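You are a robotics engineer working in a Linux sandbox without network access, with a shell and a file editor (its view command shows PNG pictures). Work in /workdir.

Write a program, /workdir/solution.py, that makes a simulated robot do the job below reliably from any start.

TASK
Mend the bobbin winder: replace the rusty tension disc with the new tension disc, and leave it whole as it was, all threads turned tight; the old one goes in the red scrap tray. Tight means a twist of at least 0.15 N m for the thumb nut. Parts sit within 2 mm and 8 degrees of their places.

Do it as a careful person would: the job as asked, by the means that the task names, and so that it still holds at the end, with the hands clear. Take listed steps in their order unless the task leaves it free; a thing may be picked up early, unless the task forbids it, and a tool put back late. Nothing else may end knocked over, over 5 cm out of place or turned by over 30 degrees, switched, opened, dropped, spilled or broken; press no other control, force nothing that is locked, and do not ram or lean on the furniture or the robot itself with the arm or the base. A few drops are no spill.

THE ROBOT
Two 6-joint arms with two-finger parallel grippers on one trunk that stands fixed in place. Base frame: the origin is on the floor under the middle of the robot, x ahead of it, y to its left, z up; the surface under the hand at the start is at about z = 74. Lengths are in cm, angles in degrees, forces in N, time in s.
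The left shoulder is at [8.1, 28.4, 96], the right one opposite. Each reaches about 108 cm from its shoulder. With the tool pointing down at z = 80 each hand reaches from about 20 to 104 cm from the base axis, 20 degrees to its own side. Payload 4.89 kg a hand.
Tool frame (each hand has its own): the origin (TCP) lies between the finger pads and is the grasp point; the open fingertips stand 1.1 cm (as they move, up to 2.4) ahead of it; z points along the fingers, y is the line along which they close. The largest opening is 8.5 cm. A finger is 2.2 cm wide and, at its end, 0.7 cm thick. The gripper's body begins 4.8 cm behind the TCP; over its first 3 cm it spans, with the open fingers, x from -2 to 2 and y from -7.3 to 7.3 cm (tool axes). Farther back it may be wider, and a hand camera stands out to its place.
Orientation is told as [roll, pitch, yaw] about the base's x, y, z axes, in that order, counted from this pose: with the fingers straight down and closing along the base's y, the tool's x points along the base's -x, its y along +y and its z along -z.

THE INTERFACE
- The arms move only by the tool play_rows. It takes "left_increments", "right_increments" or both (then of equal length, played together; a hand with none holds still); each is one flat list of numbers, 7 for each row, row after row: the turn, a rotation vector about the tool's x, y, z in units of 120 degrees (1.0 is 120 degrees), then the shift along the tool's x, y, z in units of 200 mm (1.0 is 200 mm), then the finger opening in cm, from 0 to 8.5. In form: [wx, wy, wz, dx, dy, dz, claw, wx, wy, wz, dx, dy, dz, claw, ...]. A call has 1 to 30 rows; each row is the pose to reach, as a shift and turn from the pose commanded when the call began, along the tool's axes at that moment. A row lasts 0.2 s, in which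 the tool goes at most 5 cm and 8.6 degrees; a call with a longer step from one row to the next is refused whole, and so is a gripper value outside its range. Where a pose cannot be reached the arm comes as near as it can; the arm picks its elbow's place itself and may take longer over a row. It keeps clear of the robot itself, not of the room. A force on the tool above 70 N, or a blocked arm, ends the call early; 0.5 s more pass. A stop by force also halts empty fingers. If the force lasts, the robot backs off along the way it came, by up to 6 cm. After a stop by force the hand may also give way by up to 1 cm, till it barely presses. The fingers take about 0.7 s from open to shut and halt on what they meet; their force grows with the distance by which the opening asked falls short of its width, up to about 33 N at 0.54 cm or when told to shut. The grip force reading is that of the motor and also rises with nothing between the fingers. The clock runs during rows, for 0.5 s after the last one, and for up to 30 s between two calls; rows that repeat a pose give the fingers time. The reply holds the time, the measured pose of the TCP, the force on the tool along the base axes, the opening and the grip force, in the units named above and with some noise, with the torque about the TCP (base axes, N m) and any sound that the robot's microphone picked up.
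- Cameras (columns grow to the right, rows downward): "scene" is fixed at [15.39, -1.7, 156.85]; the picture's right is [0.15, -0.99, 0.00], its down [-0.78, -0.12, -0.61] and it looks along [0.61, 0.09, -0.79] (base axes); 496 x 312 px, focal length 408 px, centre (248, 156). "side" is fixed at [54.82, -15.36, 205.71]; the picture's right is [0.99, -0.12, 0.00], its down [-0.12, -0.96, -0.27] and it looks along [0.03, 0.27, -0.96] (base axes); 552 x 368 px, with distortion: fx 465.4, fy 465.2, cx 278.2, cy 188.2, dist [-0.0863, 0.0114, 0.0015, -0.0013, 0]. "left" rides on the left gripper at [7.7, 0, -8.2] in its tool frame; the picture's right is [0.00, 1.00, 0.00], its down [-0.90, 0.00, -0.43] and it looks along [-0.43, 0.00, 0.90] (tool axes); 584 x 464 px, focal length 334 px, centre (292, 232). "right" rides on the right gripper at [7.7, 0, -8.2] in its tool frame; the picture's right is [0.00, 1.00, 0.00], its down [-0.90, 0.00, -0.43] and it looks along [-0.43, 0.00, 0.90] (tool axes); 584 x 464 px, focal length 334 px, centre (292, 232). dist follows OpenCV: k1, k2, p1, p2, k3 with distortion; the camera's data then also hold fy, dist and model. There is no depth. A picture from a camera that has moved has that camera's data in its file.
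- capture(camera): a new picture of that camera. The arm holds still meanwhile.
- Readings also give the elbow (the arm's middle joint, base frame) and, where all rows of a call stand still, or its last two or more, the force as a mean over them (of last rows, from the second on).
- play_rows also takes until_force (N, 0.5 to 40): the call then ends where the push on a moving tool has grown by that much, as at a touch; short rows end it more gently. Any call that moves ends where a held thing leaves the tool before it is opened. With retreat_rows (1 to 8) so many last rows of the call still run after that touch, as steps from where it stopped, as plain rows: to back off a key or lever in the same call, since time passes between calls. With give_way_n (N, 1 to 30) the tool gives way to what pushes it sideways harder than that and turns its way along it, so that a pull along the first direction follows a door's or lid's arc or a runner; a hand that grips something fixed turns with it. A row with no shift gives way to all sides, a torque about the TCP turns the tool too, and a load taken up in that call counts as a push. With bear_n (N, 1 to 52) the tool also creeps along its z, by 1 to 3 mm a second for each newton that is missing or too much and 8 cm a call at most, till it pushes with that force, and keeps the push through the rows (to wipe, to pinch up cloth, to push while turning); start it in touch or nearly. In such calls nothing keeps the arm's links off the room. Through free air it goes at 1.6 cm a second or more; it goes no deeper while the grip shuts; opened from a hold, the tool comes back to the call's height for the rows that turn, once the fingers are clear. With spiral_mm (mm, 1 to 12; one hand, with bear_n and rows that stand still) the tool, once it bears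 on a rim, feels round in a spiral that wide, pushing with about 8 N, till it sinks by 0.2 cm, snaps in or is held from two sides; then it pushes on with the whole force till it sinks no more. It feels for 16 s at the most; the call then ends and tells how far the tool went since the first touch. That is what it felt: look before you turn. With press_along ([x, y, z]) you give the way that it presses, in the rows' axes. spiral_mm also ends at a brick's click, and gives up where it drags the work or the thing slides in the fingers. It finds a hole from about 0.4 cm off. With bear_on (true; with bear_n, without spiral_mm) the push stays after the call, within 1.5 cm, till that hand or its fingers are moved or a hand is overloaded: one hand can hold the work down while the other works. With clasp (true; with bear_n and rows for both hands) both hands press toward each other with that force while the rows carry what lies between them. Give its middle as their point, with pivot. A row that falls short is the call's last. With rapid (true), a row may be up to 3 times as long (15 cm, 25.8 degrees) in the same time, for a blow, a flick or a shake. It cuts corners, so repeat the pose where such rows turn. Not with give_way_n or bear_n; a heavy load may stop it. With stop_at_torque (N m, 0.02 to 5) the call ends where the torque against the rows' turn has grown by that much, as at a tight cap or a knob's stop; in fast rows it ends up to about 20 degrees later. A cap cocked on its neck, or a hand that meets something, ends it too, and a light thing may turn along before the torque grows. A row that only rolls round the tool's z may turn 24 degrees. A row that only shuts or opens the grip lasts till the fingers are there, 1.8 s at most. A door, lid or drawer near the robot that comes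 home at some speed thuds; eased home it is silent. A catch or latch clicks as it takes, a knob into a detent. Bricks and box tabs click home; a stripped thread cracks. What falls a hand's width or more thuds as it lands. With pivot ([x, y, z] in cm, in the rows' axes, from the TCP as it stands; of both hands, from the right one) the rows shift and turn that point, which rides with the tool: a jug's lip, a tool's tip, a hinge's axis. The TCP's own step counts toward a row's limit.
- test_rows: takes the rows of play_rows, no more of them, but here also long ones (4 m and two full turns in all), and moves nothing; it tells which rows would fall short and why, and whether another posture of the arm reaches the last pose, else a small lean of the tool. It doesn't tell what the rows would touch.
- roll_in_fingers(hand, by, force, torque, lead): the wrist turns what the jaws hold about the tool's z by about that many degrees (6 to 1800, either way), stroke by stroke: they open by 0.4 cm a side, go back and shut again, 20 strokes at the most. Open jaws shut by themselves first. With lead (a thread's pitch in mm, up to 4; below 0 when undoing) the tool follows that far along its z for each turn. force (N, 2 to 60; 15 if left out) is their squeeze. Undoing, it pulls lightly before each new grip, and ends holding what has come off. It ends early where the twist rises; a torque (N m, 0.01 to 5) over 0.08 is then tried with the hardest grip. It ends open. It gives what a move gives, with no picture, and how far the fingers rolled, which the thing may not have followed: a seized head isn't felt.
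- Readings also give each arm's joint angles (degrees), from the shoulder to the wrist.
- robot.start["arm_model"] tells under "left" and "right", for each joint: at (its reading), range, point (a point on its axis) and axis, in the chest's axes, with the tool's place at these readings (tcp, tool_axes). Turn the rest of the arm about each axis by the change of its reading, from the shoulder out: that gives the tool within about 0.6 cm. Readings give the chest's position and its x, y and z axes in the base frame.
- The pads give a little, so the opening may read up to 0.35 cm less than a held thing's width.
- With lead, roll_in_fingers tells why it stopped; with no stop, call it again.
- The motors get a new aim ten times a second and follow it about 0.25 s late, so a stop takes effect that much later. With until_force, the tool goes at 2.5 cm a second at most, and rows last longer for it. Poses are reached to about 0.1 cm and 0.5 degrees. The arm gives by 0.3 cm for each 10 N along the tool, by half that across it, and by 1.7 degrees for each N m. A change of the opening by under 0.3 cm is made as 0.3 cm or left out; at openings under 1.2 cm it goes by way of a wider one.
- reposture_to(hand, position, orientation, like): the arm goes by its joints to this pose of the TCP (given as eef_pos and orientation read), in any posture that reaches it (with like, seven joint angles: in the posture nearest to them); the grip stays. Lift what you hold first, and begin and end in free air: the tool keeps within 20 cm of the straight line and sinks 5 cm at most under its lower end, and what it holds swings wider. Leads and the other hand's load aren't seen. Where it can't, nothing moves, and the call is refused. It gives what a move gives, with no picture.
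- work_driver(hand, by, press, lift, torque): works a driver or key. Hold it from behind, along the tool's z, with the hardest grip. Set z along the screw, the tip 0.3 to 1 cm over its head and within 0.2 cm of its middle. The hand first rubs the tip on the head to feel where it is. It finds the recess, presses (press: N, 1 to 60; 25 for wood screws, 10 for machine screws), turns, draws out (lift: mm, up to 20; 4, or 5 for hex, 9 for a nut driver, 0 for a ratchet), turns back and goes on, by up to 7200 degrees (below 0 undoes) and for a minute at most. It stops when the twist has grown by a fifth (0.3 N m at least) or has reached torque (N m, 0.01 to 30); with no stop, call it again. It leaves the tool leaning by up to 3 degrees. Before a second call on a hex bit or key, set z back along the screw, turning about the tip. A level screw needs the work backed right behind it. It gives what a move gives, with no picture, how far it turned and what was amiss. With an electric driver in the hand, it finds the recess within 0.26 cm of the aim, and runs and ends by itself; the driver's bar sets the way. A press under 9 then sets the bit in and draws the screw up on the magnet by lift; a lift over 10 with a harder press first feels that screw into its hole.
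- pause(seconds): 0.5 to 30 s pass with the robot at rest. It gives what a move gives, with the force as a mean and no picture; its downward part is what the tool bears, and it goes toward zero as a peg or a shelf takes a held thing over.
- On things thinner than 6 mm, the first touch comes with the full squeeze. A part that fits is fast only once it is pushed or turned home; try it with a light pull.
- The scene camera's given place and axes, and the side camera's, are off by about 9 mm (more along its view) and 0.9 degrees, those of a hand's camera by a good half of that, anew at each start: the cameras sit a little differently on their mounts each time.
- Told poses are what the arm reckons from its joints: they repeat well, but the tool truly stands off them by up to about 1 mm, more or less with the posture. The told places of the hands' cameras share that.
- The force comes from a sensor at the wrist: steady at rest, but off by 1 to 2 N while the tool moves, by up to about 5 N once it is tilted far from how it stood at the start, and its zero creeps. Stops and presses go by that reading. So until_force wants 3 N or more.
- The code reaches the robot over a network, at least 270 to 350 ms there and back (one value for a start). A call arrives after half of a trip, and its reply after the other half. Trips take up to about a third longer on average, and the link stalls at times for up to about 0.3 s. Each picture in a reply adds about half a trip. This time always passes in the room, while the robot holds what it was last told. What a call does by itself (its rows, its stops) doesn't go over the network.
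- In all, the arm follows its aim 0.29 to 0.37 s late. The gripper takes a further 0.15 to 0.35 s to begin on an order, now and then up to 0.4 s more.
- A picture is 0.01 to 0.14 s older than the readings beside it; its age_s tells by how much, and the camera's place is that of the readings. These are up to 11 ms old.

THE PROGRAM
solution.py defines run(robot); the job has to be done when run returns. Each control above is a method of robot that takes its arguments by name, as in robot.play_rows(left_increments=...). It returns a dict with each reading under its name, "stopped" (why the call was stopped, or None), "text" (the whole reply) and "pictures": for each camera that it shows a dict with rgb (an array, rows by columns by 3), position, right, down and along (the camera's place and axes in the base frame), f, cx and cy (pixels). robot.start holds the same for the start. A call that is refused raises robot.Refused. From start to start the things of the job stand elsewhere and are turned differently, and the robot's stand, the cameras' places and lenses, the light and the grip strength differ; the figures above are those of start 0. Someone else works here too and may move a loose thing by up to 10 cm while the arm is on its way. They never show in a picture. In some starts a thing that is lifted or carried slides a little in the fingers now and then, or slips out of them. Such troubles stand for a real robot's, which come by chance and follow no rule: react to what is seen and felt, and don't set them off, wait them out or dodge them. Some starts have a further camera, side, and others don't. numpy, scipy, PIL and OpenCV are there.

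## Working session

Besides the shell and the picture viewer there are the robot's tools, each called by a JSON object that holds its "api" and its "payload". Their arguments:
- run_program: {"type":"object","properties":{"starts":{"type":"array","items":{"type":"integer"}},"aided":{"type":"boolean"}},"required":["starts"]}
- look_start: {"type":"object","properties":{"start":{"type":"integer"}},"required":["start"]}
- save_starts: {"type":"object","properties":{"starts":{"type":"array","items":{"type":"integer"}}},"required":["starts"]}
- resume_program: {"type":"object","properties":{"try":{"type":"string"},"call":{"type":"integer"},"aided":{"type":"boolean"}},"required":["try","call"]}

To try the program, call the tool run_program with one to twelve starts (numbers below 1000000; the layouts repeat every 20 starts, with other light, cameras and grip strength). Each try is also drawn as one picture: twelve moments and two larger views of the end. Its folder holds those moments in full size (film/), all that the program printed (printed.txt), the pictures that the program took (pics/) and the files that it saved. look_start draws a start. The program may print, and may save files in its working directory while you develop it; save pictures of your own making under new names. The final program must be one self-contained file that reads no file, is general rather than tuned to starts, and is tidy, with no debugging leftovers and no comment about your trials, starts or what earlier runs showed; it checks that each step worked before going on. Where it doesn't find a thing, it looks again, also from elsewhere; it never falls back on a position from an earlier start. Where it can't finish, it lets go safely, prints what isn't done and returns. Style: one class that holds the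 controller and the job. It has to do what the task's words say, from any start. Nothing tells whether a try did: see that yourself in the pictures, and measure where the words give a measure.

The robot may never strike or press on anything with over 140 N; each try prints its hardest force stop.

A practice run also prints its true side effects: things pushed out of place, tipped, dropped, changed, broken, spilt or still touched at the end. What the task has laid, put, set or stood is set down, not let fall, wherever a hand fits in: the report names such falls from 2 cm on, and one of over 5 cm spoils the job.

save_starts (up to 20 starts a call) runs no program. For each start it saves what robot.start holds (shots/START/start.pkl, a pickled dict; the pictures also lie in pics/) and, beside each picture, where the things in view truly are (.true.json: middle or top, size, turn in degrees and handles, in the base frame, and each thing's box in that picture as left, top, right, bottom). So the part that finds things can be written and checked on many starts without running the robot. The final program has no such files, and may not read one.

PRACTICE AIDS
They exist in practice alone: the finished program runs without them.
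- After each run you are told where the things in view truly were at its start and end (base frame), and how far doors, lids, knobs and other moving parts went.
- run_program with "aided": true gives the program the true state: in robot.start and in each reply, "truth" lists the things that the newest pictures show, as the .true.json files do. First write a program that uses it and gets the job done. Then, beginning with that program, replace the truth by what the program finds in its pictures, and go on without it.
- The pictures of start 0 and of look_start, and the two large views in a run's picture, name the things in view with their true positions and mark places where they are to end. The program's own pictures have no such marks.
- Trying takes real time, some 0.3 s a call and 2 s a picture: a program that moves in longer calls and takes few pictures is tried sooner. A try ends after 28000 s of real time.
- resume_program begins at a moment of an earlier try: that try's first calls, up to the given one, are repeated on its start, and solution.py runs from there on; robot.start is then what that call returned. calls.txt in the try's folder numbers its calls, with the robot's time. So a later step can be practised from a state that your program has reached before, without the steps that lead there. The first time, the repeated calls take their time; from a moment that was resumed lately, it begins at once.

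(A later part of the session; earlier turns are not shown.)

```bash
cd /workdir; ls; cat dev/build.sh; ls dev src runs
```

```text
__pycache__
dev
pics
runs
shots
solution.py
src
start0
v
cd /workdir; cat src/*.py $1 > solution.py; python3 -m py_compile solution.py
dev:
ba.py
base.py
build.sh
lib.py
pr.sh
sheet.py
t1.py
t2.py
t3.py
t4.py
t5.py
tail_survey.py

runs:
002_start0
003_start0
004_start0
005_start0
006_start0
007_start0
008_start0
010_start0
010_start10
010_start12
010_start2
010_start3
010_start9

src:
a_head.py
b_geo.py
c_vis.py
d_ctl.py
```

```bash
cd /workdir; cat src/a_head.py src/b_geo.py src/c_vis.py
```

```text
"""Replace the rusty tension disc of a bobbin winder.

One hand unscrews the thumb nut, parks the parts of the tension stack on the
pegs of the wooden strip, lays the rusty disc in the scrap tray, builds the
stack up again on the new disc and tightens the nut.

Lengths are in cm, angles in degrees, forces in N, places in the base frame.
"""
from collections import namedtuple

import cv2
import numpy as np
from scipy.optimize import least_squares
from scipy.spatial.transform import Rotation

UP = np.array([0.0, 0.0, 1.0])
FINGERS_DOWN = np.diag([-1.0, 1.0, -1.0])
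TIP = 2.4               # nearly shut fingertips, ahead of the TCP
OPEN = 8.5
TABLE = 74.0            # rough height, for the first search only

# The peg strip: heights above the table, and a peg's (radius, height) rings
# counted from its shoulder.
STRIP_TOP, SHOULDER = 0.8, 1.7
PEG_COUNT, PEG_PITCH, PIN = 8, 4.8, 0.8
PEG_RINGS = ((0.6, -0.9), (0.6, 0.0), (0.23, 0.5), (0.1, PIN))

# The winder: height of the tight nut's top above the table.
NUT_TOP = 11.8
NUT_RINGS = ((1.22, -0.8), (1.22, -0.1), (1.12, 0.0))


# ---------------------------------------------------------------- geometry

def unit(vector):
    return vector / np.linalg.norm(vector)


def at_height(point, z):
    return np.array([point[0], point[1], z])


def heading(yaw):
    return np.array([np.cos(np.radians(yaw)), np.sin(np.radians(yaw)), 0.0])


def tool_axes(yaw):
    """Axes of a tool that points down; its camera looks toward `yaw`."""
    return Rotation.from_euler("z", yaw, degrees=True).as_matrix() @ FINGERS_DOWN


def circle(radius, z=0.0, count=72):
    angle = np.linspace(0, 2 * np.pi, count, endpoint=False)
    return np.c_[radius * np.cos(angle), radius * np.sin(angle), np.full(count, z)]


def view_of(picture, mount=np.zeros(6)):
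    """A picture with its camera's pose, corrected by the mount's shift and turn."""
    axes = np.c_[picture["right"], picture["down"], picture["along"]]
    return dict(picture, origin=picture["position"] + axes @ mount[:3],
                axes=axes @ Rotation.from_rotvec(mount[3:]).as_matrix())


def project(view, points):
    """Pixels of points; those behind the camera land far outside the picture."""
    local = (points - view["origin"]) @ view["axes"]
    depth = np.maximum(local[..., 2], 1e-3)
    x, y = np.clip(local[..., 0] / depth, -2, 2), np.clip(local[..., 1] / depth, -2, 2)
    if view.get("dist") is not None:
        k1, k2, p1, p2, k3 = view["dist"]
        r = x * x + y * y
        gain = 1 + k1 * r + k2 * r ** 2 + k3 * r ** 3
        x, y = (x * gain + 2 * p1 * x * y + p2 * (r + 2 * x * x),
                y * gain + 2 * p2 * x * y + p1 * (r + 2 * y * y))
    return np.stack([x * view["f"] + view["cx"] - 0.5,
                     y * view.get("fy", view["f"]) + view["cy"] - 0.5], axis=-1)


def on_plane(view, pixel, z):
    """The point at height z that a hand camera shows at this pixel."""
    ray = view["axes"] @ [(pixel[0] + 0.5 - view["cx"]) / view["f"],
                          (pixel[1] + 0.5 - view["cy"]) / view["f"], 1.0]
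    return view["origin"] + ray * (z - view["origin"][2]) / ray[2]


def in_frame(view, pixels, margin=0):
    height, width = view["rgb"].shape[:2]
    return np.all((pixels >= margin) & (pixels <= [width - 1 - margin, height - 1 - margin]), axis=-1)


def sample(image, pixels):
    return cv2.remap(image, pixels.astype(np.float32), None, cv2.INTER_LINEAR)


def grid_about(centre, reach, cell):
    steps = np.arange(-reach, reach + cell / 2, cell)
    x, y = np.meshgrid(steps, steps)
    return centre + np.dstack([x, y, np.zeros_like(x)])


def top_view(view, grid):
    """The picture laid onto a level grid of points; black where it shows none."""
    return sample(view["rgb"].astype(np.float32), project(view, grid))


# ------------------------------------------------------------------ vision

def colours(rgb):
    """Masks of the colours that tell the things of this job apart."""
    total = rgb.sum(axis=-1) + 6.0
    red, yellow = (rgb[..., 0] - rgb[..., 1]) / total, (rgb[..., 1] - rgb[..., 2]) / total
    lit = total > 60
    return {"wood": lit & (red > 0.045) & (red < 0.2) & (yellow > 0.06) & (yellow < 0.17),
            "red": lit & (red > 0.2) & (yellow < 0.07),
            "brass": lit & (red > 0.0) & (yellow > 0.17),
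            "green": (total > 180) & (red < 0.01) & (yellow - red > 0.015)}


def blobs(mask, grid, close):
    """Outlines of a mask's patches in grid coordinates, gaps up to `close` bridged."""
    size = int(close / (grid[0, 1, 0] - grid[0, 0, 0])) | 1
    mask = cv2.morphologyEx(mask.astype(np.uint8), cv2.MORPH_OPEN, np.ones((2, 2)), anchor=(0, 0))
    mask = cv2.morphologyEx(mask, cv2.MORPH_CLOSE, cv2.getStructuringElement(cv2.MORPH_ELLIPSE, (size, size)))
    contours = cv2.findContours(mask, cv2.RETR_EXTERNAL, cv2.CHAIN_APPROX_NONE)[0]
    return [grid[c[:, 0, 1], c[:, 0, 0], :2].astype(np.float32) for c in contours]


def find_strip(view, z, centre, reach, cell):
    """(length, middle, direction) of the longest wooden strip on the green table."""
    grid = grid_about(at_height(centre, z), reach, cell)
    best = None
    for outline in blobs(colours(top_view(view, grid))["wood"], grid, 2.5):
        middle, (length, width), angle = cv2.minAreaRect(outline)
        if length < width:
            length, width, angle = width, length, angle + 90
        if not (12 < length < 48 and 2.0 < width < 9):
            continue
        middle, along, across = at_height(middle, z), heading(angle), heading(angle + 90)
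        beside = np.array([[middle + along * length * s + across * side * (width / 2 + 1.5)
                            for s in np.linspace(-0.45, 0.45, 10)] for side in (-1, 1)])
        if colours(top_view(view, beside))["green"].mean() > 0.35 and (best is None or length > best[0]):
            best = length, middle, along
    return best


def find_tray(view, z, centre, reach):
    """(middle, yaw) of the red tray whose rim is at height z, if it shows whole."""
    grid = grid_about(at_height(centre, z), reach, 0.15)
    for outline in sorted(blobs(colours(top_view(view, grid))["red"], grid, 1.0), key=len, reverse=True):
        middle, sides, angle = cv2.minAreaRect(outline)
        whole = in_frame(view, project(view, np.c_[outline, np.full(len(outline), z)]), 4).all()
        if whole and 8.0 < min(sides) and max(sides) < 11.5:
            return at_height(middle, z), angle
    return None


def dark_spots(view, grid, radius):
    """How much darker than its surroundings a disc of this radius is, at each grid point."""
    cell = grid[0, 1, 0] - grid[0, 0, 0]
    shade = np.log(top_view(view, grid).mean(axis=2) + 12)
    steps = np.arange(-int(1.7 * radius / cell), int(1.7 * radius / cell) + 1) * cell
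    x, y = np.meshgrid(steps, steps)
    r, sector = np.hypot(x, y) / radius, (np.arctan2(y, x) + np.pi) // (np.pi / 4) % 8

    def mean_over(mask):
        return cv2.filter2D(shade, -1, (mask / mask.sum()).astype(np.float32))

    around = np.sort([mean_over((r > 1.15) & (r < 1.7) & (sector == k)) for k in range(8)], axis=0)
    inside = cv2.erode(in_frame(view, project(view, grid)).astype(np.uint8), np.ones(r.shape))
    return (around[1:5].mean(axis=0) - mean_over(r < 0.9)) * inside


def find_nut(views, z, centre, reach):
    """The top of the thumb nut: a dark disc at height z in two views, with brass beneath."""
    grid = grid_about(at_height(centre, z - 0.3), reach, 0.2)
    spots = np.sort([cv2.dilate(dark_spots(view, grid, 1.3), np.ones((7, 7))) for view in views], axis=0)
    score = cv2.GaussianBlur(spots[-2].astype(np.float32), (0, 0), 2)
    for _ in range(6):
        row, column = np.unravel_index(score.argmax(), score.shape)
        if score[row, column] < 0.3:
            break
        below = grid_about(grid[row, column] - 2.6 * UP, 2.0, 0.1)
        if max(colours(top_view(view, below))["brass"].sum() for view in views) > 10:
            return at_height(grid[row, column], z)
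        cv2.circle(score, (int(column), int(row)), 12, 0, -1)
    return None


def silhouette(view, centre, rings, count=48):
    """Points on the outline of a turned body, and their outward normals in the picture."""
    points = centre + np.vstack([circle(*ring) for ring in rings])
    normals = circle(1.0, count=count)[:, :2]
    outermost = (project(view, points) @ normals.T).argmax(axis=0)
    broad = np.array([radius for radius, _ in rings])[outermost // 72] > 0.3
    return points[outermost][broad], normals[broad]


def sight(view, centre, rings, reach):
    """The pixel of a dark turned body's centre, within `reach` pixels of where it is expected."""
    points, normals = silhouette(view, centre, rings)
    pixels = project(view, points)
    if not in_frame(view, pixels, 6).all():
        return None
    grey = view["rgb"].astype(np.float32).mean(axis=2)
    shade = cv2.GaussianBlur(np.log(grey + 12), (0, 0), 1.0)
    shifts = grid_about(np.zeros(3), reach, 1.0)[..., :2].reshape(-1, 1, 2)
    rise = sample(shade, pixels + shifts + 1.5 * normals) - sample(shade, pixels + shifts - 1.5 * normals)
    shift = shifts[np.clip(rise, -0.5, 0.5).mean(axis=1).argmax(), 0]
    steps = np.arange(-3.0, 3.01, 0.25)
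    for _ in range(3):
        profile = sample(grey, (pixels + shift)[:, None] + normals[:, None] * steps[:, None])
        slope = np.maximum(profile[:, 4:] - profile[:, :-4], 0)
        peak = slope.max(axis=1)
        weight = np.maximum(slope - 0.5 * peak[:, None], 0)
        offset = weight @ steps[2:-2] / (weight.sum(axis=1) + 1e-6)
        clear = peak > max(0.4 * np.percentile(peak, 75), 6)
        if clear.mean() < 0.6:
            return None
        design = np.c_[normals, np.ones(len(normals))][clear]
        fit = least_squares(lambda x: design @ x - offset[clear], np.zeros(3), loss="soft_l1", f_scale=0.3)
        shift = shift + fit.x[:2]
    if (np.abs(fit.fun) < 0.9).sum() < 0.6 * len(normals):
        return None
    return project(view, centre) + shift


def find_pegs(view, middle, along):
    """The row of pegs on a strip, starting with the one that the bright new disc hides."""
    shoulder = middle + (SHOULDER - STRIP_TOP) * UP
    grid = grid_about(shoulder - 0.4 * UP, 24, 0.1)
    spots = dark_spots(view, grid, 0.7).astype(np.float32)
    places = (np.arange(PEG_COUNT) - (PEG_COUNT - 1) / 2) * PEG_PITCH
    yaw = np.degrees(np.arctan2(along[1], along[0]))
    shifts = grid_about(np.zeros(3), 2.0, 0.1).reshape(-1, 1, 3)
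    best = 0.0, None, None
    for turn in np.arange(-3, 3.1, 0.5):
        rows = shoulder + shifts + places[:, None] * heading(yaw + turn)
        darkness = sample(spots, (rows[..., :2] - grid[0, 0, :2]) / 0.1)
        k = darkness.sum(axis=1).argmax()
        if darkness[k].sum() > best[0]:
            best = darkness[k].sum(), rows[k], darkness[k]
    _, pegs, darkness = best
    if pegs is None or np.sort(darkness)[1] < 0.3 or darkness.argmin() not in (0, PEG_COUNT - 1):
        return None
    return pegs if darkness.argmin() == 0 else pegs[::-1]


def calibrate(pictures, nut, pegs):
    """Fit the hand camera's mount, the nut and the row of pegs to pictures from several sides."""
    along = pegs[-1] - pegs[0]
    state = np.r_[np.zeros(6), nut, pegs[0], np.degrees(np.arctan2(along[1], along[0]))]

    def marks(x):
        return np.vstack([x[6:9], x[9:12] + np.arange(PEG_COUNT)[:, None] * PEG_PITCH * heading(x[12])])

    def misfit(x):
        pixels = [project(view_of(picture, x[:6]), marks(x)) for picture in pictures]
        return np.array([pixels[i][k] - pixel for i, k, pixel in seen])

    for reach in (30, 8, 3):
        seen = []
        for i, picture in enumerate(pictures):
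            view = view_of(picture, state[:6])
            for k, mark in enumerate(marks(state)):
                pixel = None if k == 1 else sight(view, mark, PEG_RINGS if k else NUT_RINGS, reach)
                if pixel is not None:
                    seen.append((i, k, pixel))
        if len(seen) < 15:
            return None
        for scale in (reach / 3, reach / 10):
            state = least_squares(lambda x: np.r_[misfit(x).ravel(), 0.1 * x[:3], 5 * x[3:6]], state,
                                  loss="cauchy", f_scale=scale, x_scale="jac").x
    good = np.linalg.norm(misfit(state), axis=1) < 1.0
    if good.sum() < 15 or sum(ok and k == 0 for ok, (_, k, _) in zip(good, seen)) < 3:
        return None
    return state[:6], marks(state)[0], marks(state)[1:]
```

```bash
cd /workdir; cat src/d_ctl.py dev/tail_survey.py dev/lib.py dev/sheet.py dev/t5.py
```

```text
# ---------------------------------------------------------------- the robot

class WinderRepair:
    """The arm's controller and the job. Places of the hand are those of its fingertips."""

    def __init__(self, robot):
        self.robot = robot
        self.reply = robot.start
        self.hand = "left"
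        self.opening = OPEN
        self.yaw = 0.0
        self.mount = np.zeros(6)
        self.table = TABLE
        self.nut_top = None
        self.pegs = None

    # ---- readings

    def reading(self, name):
        return np.array(self.reply[f"{self.hand}_{name}"], dtype=float)

    def axes(self):
        return Rotation.from_euler("xyz", self.reading("orientation"), degrees=True).as_matrix() @ FINGERS_DOWN

    def tip(self):
        return self.reading("eef_pos") + TIP * self.axes()[:, 2]

    def gap(self):
        return float(self.reading("finger_gap"))

    def picture(self, camera=None):
        camera = camera or self.hand
        return self.robot.capture(camera=camera)["pictures"][camera]

    def look(self):
        return view_of(self.picture(), self.mount)

    # ---- motion

    def play(self, steps, **options):
        """Play (turn, shift) steps, given in the tool's axes; tell whether all of them ran."""
        rows = [[*(turn / 120), *(shift / 20), self.opening] for turn, shift in steps]
        self.reply = self.robot.play_rows(**{f"{self.hand}_increments": np.ravel(rows).tolist()}, **options)
        return not self.reply["stopped"]

    def move(self, tip, yaw=None, step=3.0, **options):
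        """Go in a straight line to `tip`, pointing down; tell whether nothing stopped the hand."""
        goal = tool_axes(self.yaw if yaw is None else yaw)
        while True:
            axes = self.axes()
            turn = Rotation.from_matrix(axes.T @ goal).as_rotvec(degrees=True)
            shift = axes.T @ (tip + TIP * UP - self.reading("eef_pos"))
            count = int(np.ceil(max(np.linalg.norm(shift) / step, np.linalg.norm(turn) / 8, 1)))
            shares = np.minimum(np.arange(1, min(count + 1, 30) + 1) / count, 1)
            if not self.play([(turn * share, shift * share) for share in shares], **options):
                return False
            if count <= 30:
                return True

    def go(self, tip, yaw=None, step=3.0):
        """A move through free air, which has to arrive."""
        if not self.move(tip, yaw, step) or np.linalg.norm(self.tip() - tip) > 1.0:
            raise RuntimeError(f"the hand did not get to {np.round(tip, 1)}: {self.reply['stopped']}")

    def settle(self, tip, across=0.04, height=0.06, tries=6):
        """Repeat a small move until the readings say that the fingertips are there."""
        for _ in range(tries):
            error = self.tip() - tip
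            lean = np.degrees(np.linalg.norm(self.axes()[:2, 2]))
            if np.linalg.norm(error[:2]) <= across and abs(error[2]) <= height and lean < 0.6:
                return
            self.move(tip)

    def fingers(self, opening):
        self.opening = opening
        self.play([(np.zeros(3), np.zeros(3))] * 2)

    def feel_height(self, above, depth):
        """The height at which the fingertips bear on what lies below `above`."""
        self.go(above)
        self.settle(above)
        free = self.reading("wrist_force")[2]
        if self.move(above - depth * UP, step=0.1, until_force=3):
            raise RuntimeError("there was nothing to touch")
        for _ in range(5):
            if self.reading("wrist_force")[2] - free > 1.5:
                break
            self.play([(np.zeros(3), np.array([0, 0, 0.05]))] * 3)
        height = self.tip()[2]
        self.go(above)
        return height

    # ---- finding things

    def rough_strip(self):
        """The peg strip, from the first pictures or else from a search with the hands' cameras."""
        def longest(pictures):
            found = [find_strip(view_of(picture), TABLE + STRIP_TOP, (55, 0), 80, 0.4) for picture in pictures]
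            return max(filter(None, found), key=lambda strip: strip[0], default=None)

        strip = longest(self.robot.start["pictures"].values())
        for hand, x, y in (("left", 40, 45), ("right", 40, -45), ("left", 70, 35), ("right", 70, -35),
                           ("left", 50, 5), ("right", 50, -25)):
            if strip is not None:
                break
            self.hand = hand
            self.move(np.array([x, y, TABLE + 38]))
            strip = longest([self.picture(), self.picture("scene")])
        if strip is None:
            raise RuntimeError("the peg strip was not found")
        return strip[1:]

    def choose_hand(self, place):
        """Draw the farther hand back to its shoulder and work with the nearer one."""
        side = 1 if place[1] > 0 else -1
        self.hand = "right" if side > 0 else "left"
        self.go(np.array([42, -side * 40, TABLE + 36]))
        self.hand = "left" if side > 0 else "right"
        self.go(at_height(self.tip(), max(self.tip()[2], TABLE + 32)))

    def overview(self, middle, along):
        """Find the row of pegs and the nut from high above; face the winder across the strip."""
        across = np.cross(UP, along) * np.sign(np.cross(UP, along) @ middle)
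        for toward, height in ((across, 32), (-across, 32), (across, 38), (-across, 38)):
            self.yaw = np.clip(np.degrees(np.arctan2(toward[1], toward[0])), -110, 110)
            views, pegs = [], None
            for shift in (0, -9, 9):
                self.go(at_height(middle + 6 * toward + shift * along, TABLE + height))
                views.append(self.look())
                strip = find_strip(views[-1], TABLE + STRIP_TOP, middle, 40, 0.2)
                if strip is not None and strip[0] > 35:
                    middle = strip[1]
                    pegs = find_pegs(views[-1], *strip[1:]) if pegs is None else pegs
            nut = find_nut(views, TABLE + NUT_TOP, middle, 30)
            if pegs is not None and nut is not None:
                return nut, pegs
        raise RuntimeError("the thumb nut or the new disc was not found")

    def survey(self, nut, pegs):
        """Measure the nut, the pegs and the camera's own mount from near by, then feel the height."""
        beside = pegs[np.argmin(np.linalg.norm(pegs - nut, axis=1))]
        stands = [(at_height((nut + beside) / 2, nut[2] + 12), 0), (nut + 5 * UP, -60), (nut + 5 * UP, 60),
                  (nut + 3 * UP, 0), (at_height(beside, nut[2] + 5), 45), (pegs[5] + 6 * UP, 0),
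                  (pegs[3] + 8 * UP, -45), (pegs[2] + 6 * UP, 0)]
        pictures, found = [], None
        for lift in (0, 3):
            for tip, turn in stands:
                self.go(tip + lift * UP, self.yaw + turn)
                pictures.append(self.picture())
            self.go(at_height(self.tip(), nut[2] + 6))
            found = calibrate(pictures, nut, pegs)
            if found is not None:
                break
        else:
            raise RuntimeError("the nut and the pegs could not be measured")
        self.mount, self.nut_top, self.pegs = found
        self.go(self.nut_top + 5 * UP)
        self.fingers(0)
        error = self.feel_height(self.nut_top + 1.5 * UP, 2.8) - self.nut_top[2]
        self.nut_top[2] += error
        self.pegs[:, 2] += error
        self.mount[:3] += view_of(pictures[0])["axes"].T @ (error * UP)
        self.table = self.nut_top[2] - NUT_TOP


def run(robot):
    job = WinderRepair(robot)
    middle, along = job.rough_strip()
    job.choose_hand(middle)
    nut, pegs = job.overview(middle, along)
    print('rough', job.hand, job.yaw, nut.round(2), pegs[0].round(2), pegs[-1].round(2))
    job.survey(nut, pegs)
    print('fine', job.mount[:3].round(3), np.degrees(job.mount[3:]).round(2), job.nut_top.round(3), job.pegs[0].round(3), job.pegs[-1].round(3))
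    job.fingers(3.4)
    for turn in (0, 90):
        p = job.nut_top - 1.0 * UP
        job.go(p + 0.6 * UP, job.yaw + turn); job.move(p, job.yaw + turn); job.move(p, job.yaw + turn)
        a, f = job.tip(), job.reading('wrist_force'); job.fingers(0)
        print('grip', turn, 'at', (job.axes().T @ (a - p)).round(2), 'held', (job.axes().T @ (job.tip() - p)).round(2), (job.axes().T @ (job.reading('wrist_force') - f)).round(1))
        job.picture()
        job.fingers(3.4)
    job.go(job.nut_top + 5 * UP)
import glob,json,sys,pickle,time,os
sys.path.insert(0,'/workdir/dev')
from sheet import sheet
exec(''.join(open(f).read() for f in sorted(glob.glob('/workdir/src/*.py'))))
np.set_printoptions(suppress=True,linewidth=200)
def loadpic(f):
    p={k:(np.array(v) if isinstance(v,list) else v) for k,v in json.load(open(f[:-4]+'.json')).items()}
    p['rgb']=cv2.imread(f)[:,:,::-1].copy(); p['file']=f; return p
def handpics(run):
    return [loadpic(f) for f in sorted(glob.glob(f'/workdir/runs/{run}/pics/*.png')) if not os.path.basename(f).startswith('000') and ('left' in f or 'right' in f)]
def zoom(view,centre,half=40,k=4,marks=(),label='',gamma=.6):
    c=np.round(project(view,centre)).astype(int)
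    im=cv2.getRectSubPix(np.ascontiguousarray(view['rgb']),(2*half+1,2*half+1),(float(c[0]),float(c[1])))
    im=cv2.resize(im,None,fx=k,fy=k,interpolation=cv2.INTER_CUBIC); im=np.ascontiguousarray((255*(im/255.)**gamma).astype('u1')[:,:,::-1])
    for m,col in marks:
        for q in (np.reshape(m,(-1,2))-c+half+.5)*k-.5: cv2.circle(im,(int(round(q[0])),int(round(q[1]))),1,col,-1)
    im=np.ascontiguousarray(im[::-1,::-1]); cv2.putText(im,label,(3,14),0,.45,(0,255,255),1); return im
import sys,cv2,numpy as np,pickle,glob
def load(f):
    if f.endswith('.pkl'): return pickle.load(open(f,'rb'))['pic']['rgb'][:,:,::-1].copy()
    return cv2.imread(f)
def sheet(ims,cols,out):
    h=max(i.shape[0] for i in ims); w=max(i.shape[1] for i in ims)
    ims=[cv2.copyMakeBorder(i,0,h-i.shape[0],0,w-i.shape[1],0) for i in ims]
    while len(ims)%cols: ims.append(ims[0]*0)
    cv2.imwrite(out,np.vstack([np.hstack(ims[i:i+cols]) for i in range(0,len(ims),cols)]))
if __name__=='__main__':
    out,cols,rot=sys.argv[1],int(sys.argv[2]),int(sys.argv[3])
    ims=[]
    for f in sys.argv[4:]:
        im=load(f)
        if rot: im=im[::-1,::-1].copy()
        cv2.putText(im,f.split('/')[-1],(5,18),0,0.5,(0,255,255),1)
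        ims.append(im)
    sheet(ims,cols,out)
def crop(f,x,y,w,h,k,g=0.6):
    im=load(f)[::-1,::-1]
    im=cv2.resize(im[y:y+h,x:x+w],None,fx=k,fy=k,interpolation=cv2.INTER_CUBIC)
    im=np.clip((im/255.)**g*255,0,255).astype(np.uint8)
    cv2.putText(im,f.split('/')[-1].replace('snap_','').replace('.pkl',''),(3,14),0,0.45,(0,255,255),1)
    return im
from lib import *
import lib,inspect
src=open('/workdir/src/c_vis.py').read(); src=src[src.index('def calibrate'):].replace("    good = ","    globals().update(SEEN=seen,RES=misfit(state),STATE=state)\n    good = ")
exec(src)
for run in sys.argv[1:]:
    L=open(f'/workdir/runs/{run}/printed.txt').readline(); v=np.array(L[L.index('['):].replace('[',' ').replace(']',' ').split(),float).reshape(3,3)
    pics=handpics(run)[3:11]
    r=calibrate(pics,v[0],np.linspace(v[1],v[2],8))
    print(run,STATE.round(3))
    for i in range(8): print('  ',i,' '.join(f"{k}:({e[0]:+.1f},{e[1]:+.1f})" for (j,k,_),e in zip(SEEN,RES) if j==i))
```

```bash
cd /workdir; cat dev/base.py; for r in runs/010*; do echo $r; cat $r/printed.txt; done; ls runs/008_start0/pics | head -80; cat dev/pr.sh
```

```text
import numpy as np, cv2, pickle
from scipy.spatial.transform import Rotation as Rot
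R0=np.diag([-1.,1.,-1.])
def rot_of(o): return Rot.from_euler('xyz',o,degrees=True).as_matrix()@R0
def down(yaw,pitch=0): return Rot.from_euler('z',yaw,degrees=True).as_matrix()@Rot.from_euler('y',pitch,degrees=True).as_matrix()@R0
class B:
    def __init__(s,robot):
        s.r=robot; s.last=robot.start; s.n=0
        s.claw={'left':8.5,'right':8.5}
    def pose(s,h): return np.array(s.last[h+'_eef_pos']),rot_of(s.last[h+'_orientation'])
    def go(s,h,p,R=None,claw=None,step=4.0,hold=1,**kw):
        if claw is not None: s.claw[h]=claw
        while True:
            p0,Ra=s.pose(h)
            Rb=Ra if R is None else R
            w=Rot.from_matrix(Ra.T@Rb).as_rotvec(degrees=True); d=Ra.T@(np.array(p)-p0)
            n=int(max(1,np.ceil(np.linalg.norm(d)/step),np.ceil(np.linalg.norm(w)/8)))
            m=min(n,30-hold)
            rows=[]
            for i in list(range(1,m+1))+[m]*hold: rows+=list(w*i/n/120)+list(d*i/n/20)+[s.claw[h]]
            s.last=s.r.play_rows(**{h+'_increments':[float(x) for x in rows]},**kw)
            if m==n or s.last['stopped']: return s.last
    def snap(s,h,name=None):
        r=s.r.capture(camera=h); pic=r['pictures'][h]
        s.n+=1
        pickle.dump({'pic':pic,'pos':s.last.get(h+'_eef_pos'),'ori':s.last.get(h+'_orientation'),'truth':r.get('truth')},open(f'snap_{s.n:03d}_{name}.pkl','wb'))
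        return pic
    def show(s,h,tag=''):
        r=s.last
        print(f"{tag:14s} t{r['t']:.1f} p{r[h+'_eef_pos']} o{r[h+'_orientation']} F{r[h+'_wrist_force']} T{r[h+'_torque']} g{r[h+'_finger_gap']} gf{r[h+'_grip_force']} stop={r['stopped']}")
        extra={k:v for k,v in r.items() if not k.startswith(('left','right','chest')) and k not in('t','text','truth','pictures','stopped')}
        if extra: print('     ',extra)
    def grip(s,h,c,n=3,**kw):
        s.claw[h]=c
        s.last=s.r.play_rows(**{h+'_increments':[0,0,0,0,0,0,c]*n},**kw); return s.last
    def rel(s,h,d,n,hold=0,**kw):
        R=s.pose(h)[1]; d=R.T@np.array(d,float); rows=[]
        for i in list(range(1,n+1))+[n]*hold: rows+=[0,0,0]+list(d*i/n/20)+[s.claw[h]]
        s.last=s.r.play_rows(**{h+'_increments':[float(x) for x in rows]},**kw); return s.last
    def truth(s,cam='scene'):
        r=s.r.capture(camera=cam); t=r['truth']
        t=t['things'] if isinstance(t,dict) else t
        for x in t:
            if 'leaf' not in x['name'] and 'tray' not in x['name']: print('      ',x['name'],x['centre'],x['yaw'],x['tilt'],x['foot_top_z'])
class C(B):
    """tracks the commanded pose"""
    def __init__(s,robot,h):
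        B.__init__(s,robot); s.h=h; s.sync()
    def sync(s): s.p,s.R=s.pose(s.h)
    def path(s,poses,**kw):
        rows=[]
        for p,R in poses:
            rows+=list(Rot.from_matrix(s.R.T@R).as_rotvec(degrees=True)/120)+list(s.R.T@(p-s.p)/20)+[s.claw[s.h]]
        s.last=s.r.play_rows(**{s.h+'_increments':[float(x) for x in rows]},**kw)
        s.p,s.R=np.array(poses[-1][0]),poses[-1][1]
        return s.last
    def to(s,p,R=None,step=4.0,hold=1,**kw):
        p=np.array(p,float); R=s.R if R is None else R
        w=Rot.from_matrix(s.R.T@R).as_rotvec(degrees=True)
        n=int(max(1,np.ceil(np.linalg.norm(p-s.p)/step),np.ceil(np.linalg.norm(w)/8)))
        poses=[(s.p+(p-s.p)*i/n,s.R@Rot.from_rotvec(w*i/n,degrees=True).as_matrix()) for i in list(range(1,n+1))+[n]*hold]
        for i in range(0,len(poses),30): s.path(poses[i:i+30],**kw)
        return s.last
    def err(s,tag=''):
        p,R=s.pose(s.h); w=Rot.from_matrix(R@s.R.T).as_rotvec(degrees=True)
        tip=p+2.3*R[:,2]-(s.p+2.3*s.R[:,2])
        print(f"{tag:16s} t{s.last['t']:.1f} tip mm",np.round(tip*10,2),'rot',np.round(w,2),'F',s.last[s.h+'_wrist_force'])
runs/010_start0
rough left -44.99996566772461 [72.55 11.45 85.8 ] [47.87  5.57 75.7 ] [71.63 29.33 75.7 ]
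fine [0.478 0.24  0.23 ] [-0.43  0.12  0.02] [73.53 11.3  85.81] [48.716  5.546 75.877] [72.448 29.331 75.877]
grip 0 at [-0.04  0.   -0.01] held [-0.04 -0.08 -0.02] [ 0.6 -4.  -1.6]
grip 90 at [0.06 0.04 0.06] held [-0.01  0.05  0.06] [-1.9  1.2  0.2]
runs/010_start10
rough left -45.00000000000001 [80.55 17.84 85.8 ] [55.98 11.66 75.7 ] [79.61 35.55 75.7 ]
fine [ 0.085 -0.211 -0.428] [0.65 0.06 0.34] [80.348 18.238 85.74 ] [55.523 12.508 75.829] [79.27  36.279 75.829]
grip 0 at [-0.01  0.09 -0.05] held [-0.01  0.07 -0.05] [ 0.8 -1.6 -1.1]
grip 90 at [0.05 0.01 0.03] held [ 0.05 -0.07  0.02] [ 0.2 -3.  -0.6]
runs/010_start12
rough right -90.00000000000001 [ 69.3  -38.58  85.8 ] [ 48.1  -24.85  75.7 ] [ 81.7  -25.15  75.7 ]
fine [ 0.489  0.09  -0.072] [-0.39 -0.04 -0.5 ] [ 69.969 -38.933  85.78 ] [ 48.364 -25.451  75.81 ] [ 81.964 -25.437  75.81 ]
grip 0 at [-0.01  0.01 -0.02] held [-0.02 -0.12  0.01] [ 0.  -3.4  0. ]
grip 90 at [ 0.02 -0.02 -0.01] held [ 0.03 -0.03 -0.02] [-0.5 -2.5 -0. ]
runs/010_start2
rough right -90.00000000000001 [ 59.2 -33.5  85.8] [ 37.6 -20.   75.7] [ 71.2 -20.   75.7]
fine [0.048 0.176 0.243] [-0.22  0.43  0.21] [ 59.665 -33.986  85.8  ] [ 38.068 -20.479  75.863] [ 71.668 -20.462  75.863]
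grip 0 at [-0.02 -0.03  0.05] held [0.01 0.09 0.03] [0.9 4.9 0.1]
grip 90 at [-0.11 -0.03  0.  ] held [-0.11 -0.01  0.  ] [-0.   0.8 -0.3]
runs/010_start3
rough left -45.00000381469726 [66.84 10.49 85.8 ] [42.02  4.94 75.7 ] [65.97 28.5  75.7 ]
fine [ 0.056 -0.523  0.228] [ 0.52  0.17 -0.5 ] [66.383 11.18  85.76 ] [41.583  5.403 75.756] [65.321 29.182 75.756]
grip 0 at [-0.   -0.02  0.01] held [ 0.   -0.01  0.  ] [-0.3  2.  -0. ]
grip 90 at [ 0.08 -0.04  0.05] held [0.06 0.07 0.04] [ 0.4  2.2 -0.6]
runs/010_start9
rough left -45.78481674194336 [69.48 15.02 85.8 ] [44.9   9.14 75.7 ] [68.66 32.9  75.7 ]
Traceback (most recent call last):
  File "solution.py", line 450, in run
    job.survey(nut, pegs)
    ~~~~~~~~~~^^^^^^^^^^^
  File "solution.py", line 437, in survey
    error = self.feel_height(self.nut_top + 1.5 * UP, 2.8) - self.nut_top[2]
            ~~~~~~~~~~~~~~~~^^^^^^^^^^^^^^^^^^^^^^^^^^^^^^
  File "solution.py", line 362, in feel_height
    raise RuntimeError("there was nothing to touch")
RuntimeError: there was nothing to touch
150_left.json
150_left.png
152_left.json
152_left.png
154_left.json
154_left.png
157_left.json
157_left.png
165_left.json
165_left.png
167_left.json
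167_left.png
169_left.json
169_left.png
172_left.json
172_left.png
180_left.json
180_left.png
189_left.json
189_left.png
227_left.json
227_left.png
229_left.json
229_left.png
231_left.json
231_left.png
234_left.json
234_left.png
300_left.json
300_left.png
302_left.json
302_left.png
304_left.json
304_left.png
306_left.json
306_left.png
315_left.json
315_left.png
d=${1:-$(ls -d runs/* | tail -1)}
grep -v "stops so far" $d/printed.txt | grep -v "^      {" | sed 's/ T\[[^]]*\]//; s/stop=None//' | cut -c1-150
```

View /workdir/start0/pics/000_scene.png

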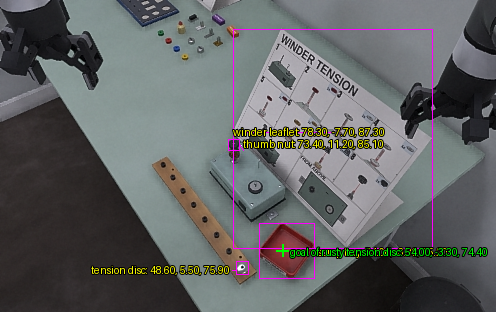

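```bash
cd /workdir; python3 dev/sheet.py v/a.png 3 1 $(ls runs/010_start0/pics/*left.png | tail -9); ls runs/008_start0 runs/007_start0 runs/006_start0 | head -120; sh dev/pr.sh runs/008_start0 | head -80
```

```text
runs/006_start0:
calls.txt
film
film.png
pics
printed.txt
solution.py

runs/007_start0:
calls.txt
film
film.png
pics
printed.txt
solution.py

runs/008_start0:
calls.txt
film
film.png
pics
printed.txt
solution.py
tip 82.16 -> 82.21 dxy [ 0.   -0.01] shut 1.4 gap 2.0 gf 32.6 F [-0.7, -0.2, 2.1]  | gap 2.0 {'tens': 82.9, 'felt': 83.3, 'rust': 82.6}
     pause {'tens': 82.9, 'felt': 83.2, 'rust': 82.6}
     jerk {'tens': 83.5, 'felt': 83.9, 'rust': 81.8}
     wiggle {'tens': 83.5, 'felt': 83.9, 'rust': 81.8}
tip 82.25 -> 82.23 dxy [0.   0.03] shut 1.4 gap 2.0 gf 32.4 F [-0.4, -0.5, -0.7]  | gap 2.0 {'tens': 83.1, 'felt': 83.4, 'rust': 81.8}
     pause {'tens': 83.1, 'felt': 83.4, 'rust': 81.8}
     jerk {'tens': 83.7, 'felt': 84.0, 'rust': 81.8}
     wiggle {'tens': 83.7, 'felt': 84.0, 'rust': 81.8}
tip 82.27 -> 82.28 dxy [ 0.   -0.01] shut 1.4 gap 2.0 gf 32.5 F [0.1, -0.8, -0.3]  | gap 2.0 {'tens': 82.0, 'felt': 83.4, 'rust': 81.7}
tip 82.35 -> 82.36 dxy [0. 0.] shut 1.4 gap 2.0 gf 32.9 F [-0.1, -0.6, 0.3]  | gap 2.0 {'tens': 82.0, 'felt': 83.3, 'rust': 81.7}
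tip 82.44 -> 82.62 dxy [0.01 0.01] shut 1.4 gap 1.36 gf 0.4 F [-1.4, 0.0, 3.5] 
tip 82.49 -> 82.62 dxy [-0.08 -0.01] shut 1.4 gap 1.36 gf 0.4 F [-1.0, -0.4, 2.1] 
tip 82.47 -> 82.61 dxy [0.02 0.02] shut 1.4 gap 1.36 gf 0.1 F [-1.0, -0.4, 2.9] 
               t528.7 p[73.43, 11.22, 84.63] o[-0.1, -0.2, -45.0] F[0.4, -0.4, -0.2] g1.96 gf32.8 
tip 81.50 -> 81.50 dxy [-0.01 -0.01] shut 2.0 gap 2.6 gf 32.2 F [-0.4, -0.4, -0.5]  | gap 2.6 {'felt0': 81.4, 'rust': 82.7}
     pause {'felt0': 81.4, 'rust': 82.7}
     jerk {'felt0': 81.4, 'rust': 83.4}
     wiggle {'felt0': 81.4, 'rust': 83.4}
tip 81.57 -> 81.89 dxy [ 0.   -0.06] shut 2.0 gap 1.96 gf 0.1 F [-0.2, -1.1, 0.5] LEFT
tip 81.65 -> 81.94 dxy [ 0.01 -0.02] shut 2.0 gap 1.56 gf 0.5 F [-1.1, -0.2, 5.5] 
tip 81.66 -> 81.91 dxy [-0.01  0.01] shut 2.0 gap 1.63 gf 1.2 F [-0.5, 1.7, 5.5] 
tip 81.71 -> 81.82 dxy [0.01 0.  ] shut 2.0 gap 2.05 gf 0.1 F [-0.3, -0.6, 1.6] 
tip 81.83 -> 81.84 dxy [0. 0.] shut 2.0 gap 2.05 gf 0.3 F [0.2, 0.0, -0.4] 
tip 81.86 -> 81.86 dxy [0.01 0.  ] shut 2.0 gap 2.05 gf 0.0 F [-0.8, -0.3, 0.3] 
tip 81.92 -> 81.92 dxy [0.01 0.  ] shut 2.0 gap 2.05 gf 0.1 F [0.0, -0.7, 0.0] 
tip 81.92 -> 81.98 dxy [0.05 0.02] shut 2.0 gap 2.05 gf 0.0 F [0.2, -0.3, 0.3] 
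tip 82.01 -> 82.01 dxy [-0.01 -0.01] shut 2.0 gap 2.05 gf 0.1 F [-0.1, -0.1, -0.1] 
tip 82.06 -> 82.06 dxy [0. 0.] shut 2.0 gap 2.05 gf 0.1 F [-0.5, -0.3, 0.6] 
tip 82.13 -> 82.14 dxy [0. 0.] shut 2.0 gap 2.05 gf 0.1 F [0.1, -0.7, -0.3] 
tip 81.49 -> 81.49 dxy [0. 0.] shut 2.45 gap 2.55 gf 3.2 F [0.0, -0.4, 0.4]  | gap 2.55 {'felt0': 81.4, 'rust': 82.8}
     pause {'felt0': 81.4, 'rust': 82.8}
     jerk {'felt0': 81.4, 'rust': 83.4}
     wiggle {'felt0': 81.4, 'rust': 83.3}
tip 81.63 -> 81.64 dxy [0.03 0.05] shut 2.45 gap 2.53 gf 0.1 F [0.0, 0.3, 0.1]  | gap 2.53 {'rust': 81.8}
tip 81.62 -> 81.64 dxy [0. 0.] shut 2.45 gap 2.44 gf 0.6 F [-0.3, -0.5, 0.3] 
tip 81.80 -> 81.79 dxy [0. 0.] shut 2.45 gap 2.44 gf 0.0 F [-0.1, -0.1, 0.2] 
tip 81.74 -> 81.74 dxy [0. 0.] shut 2.45 gap 2.44 gf 0.1 F [-0.4, -0.4, 0.3] 
tip 81.75 -> 81.75 dxy [0. 0.] shut 2.45 gap 2.44 gf 0.1 F [-0.6, -0.7, -1.1] 
tip 81.82 -> 81.82 dxy [0.   0.01] shut 2.45 gap 2.44 gf 0.0 F [-0.5, -0.3, -0.1] 
tip 81.92 -> 81.91 dxy [0. 0.] shut 2.45 gap 2.44 gf 0.0 F [-0.2, 0.4, -0.6] 
tip 82.00 -> 81.99 dxy [0. 0.] shut 2.45 gap 2.44 gf 0.2 F [-0.6, -0.5, 0.2] 
tip 82.04 -> 82.07 dxy [ 0.03 -0.01] shut 2.45 gap 2.44 gf 0.0 F [-0.3, -0.4, 0.4] 
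tip 82.09 -> 82.10 dxy [ 0.   -0.01] shut 2.45 gap 2.44 gf 0.1 F [0.3, -0.4, -0.4] 
tip 82.10 -> 82.09 dxy [-0.01  0.  ] shut 2.45 gap 2.44 gf 0.0 F [-0.4, 0.2, -0.3] 
```

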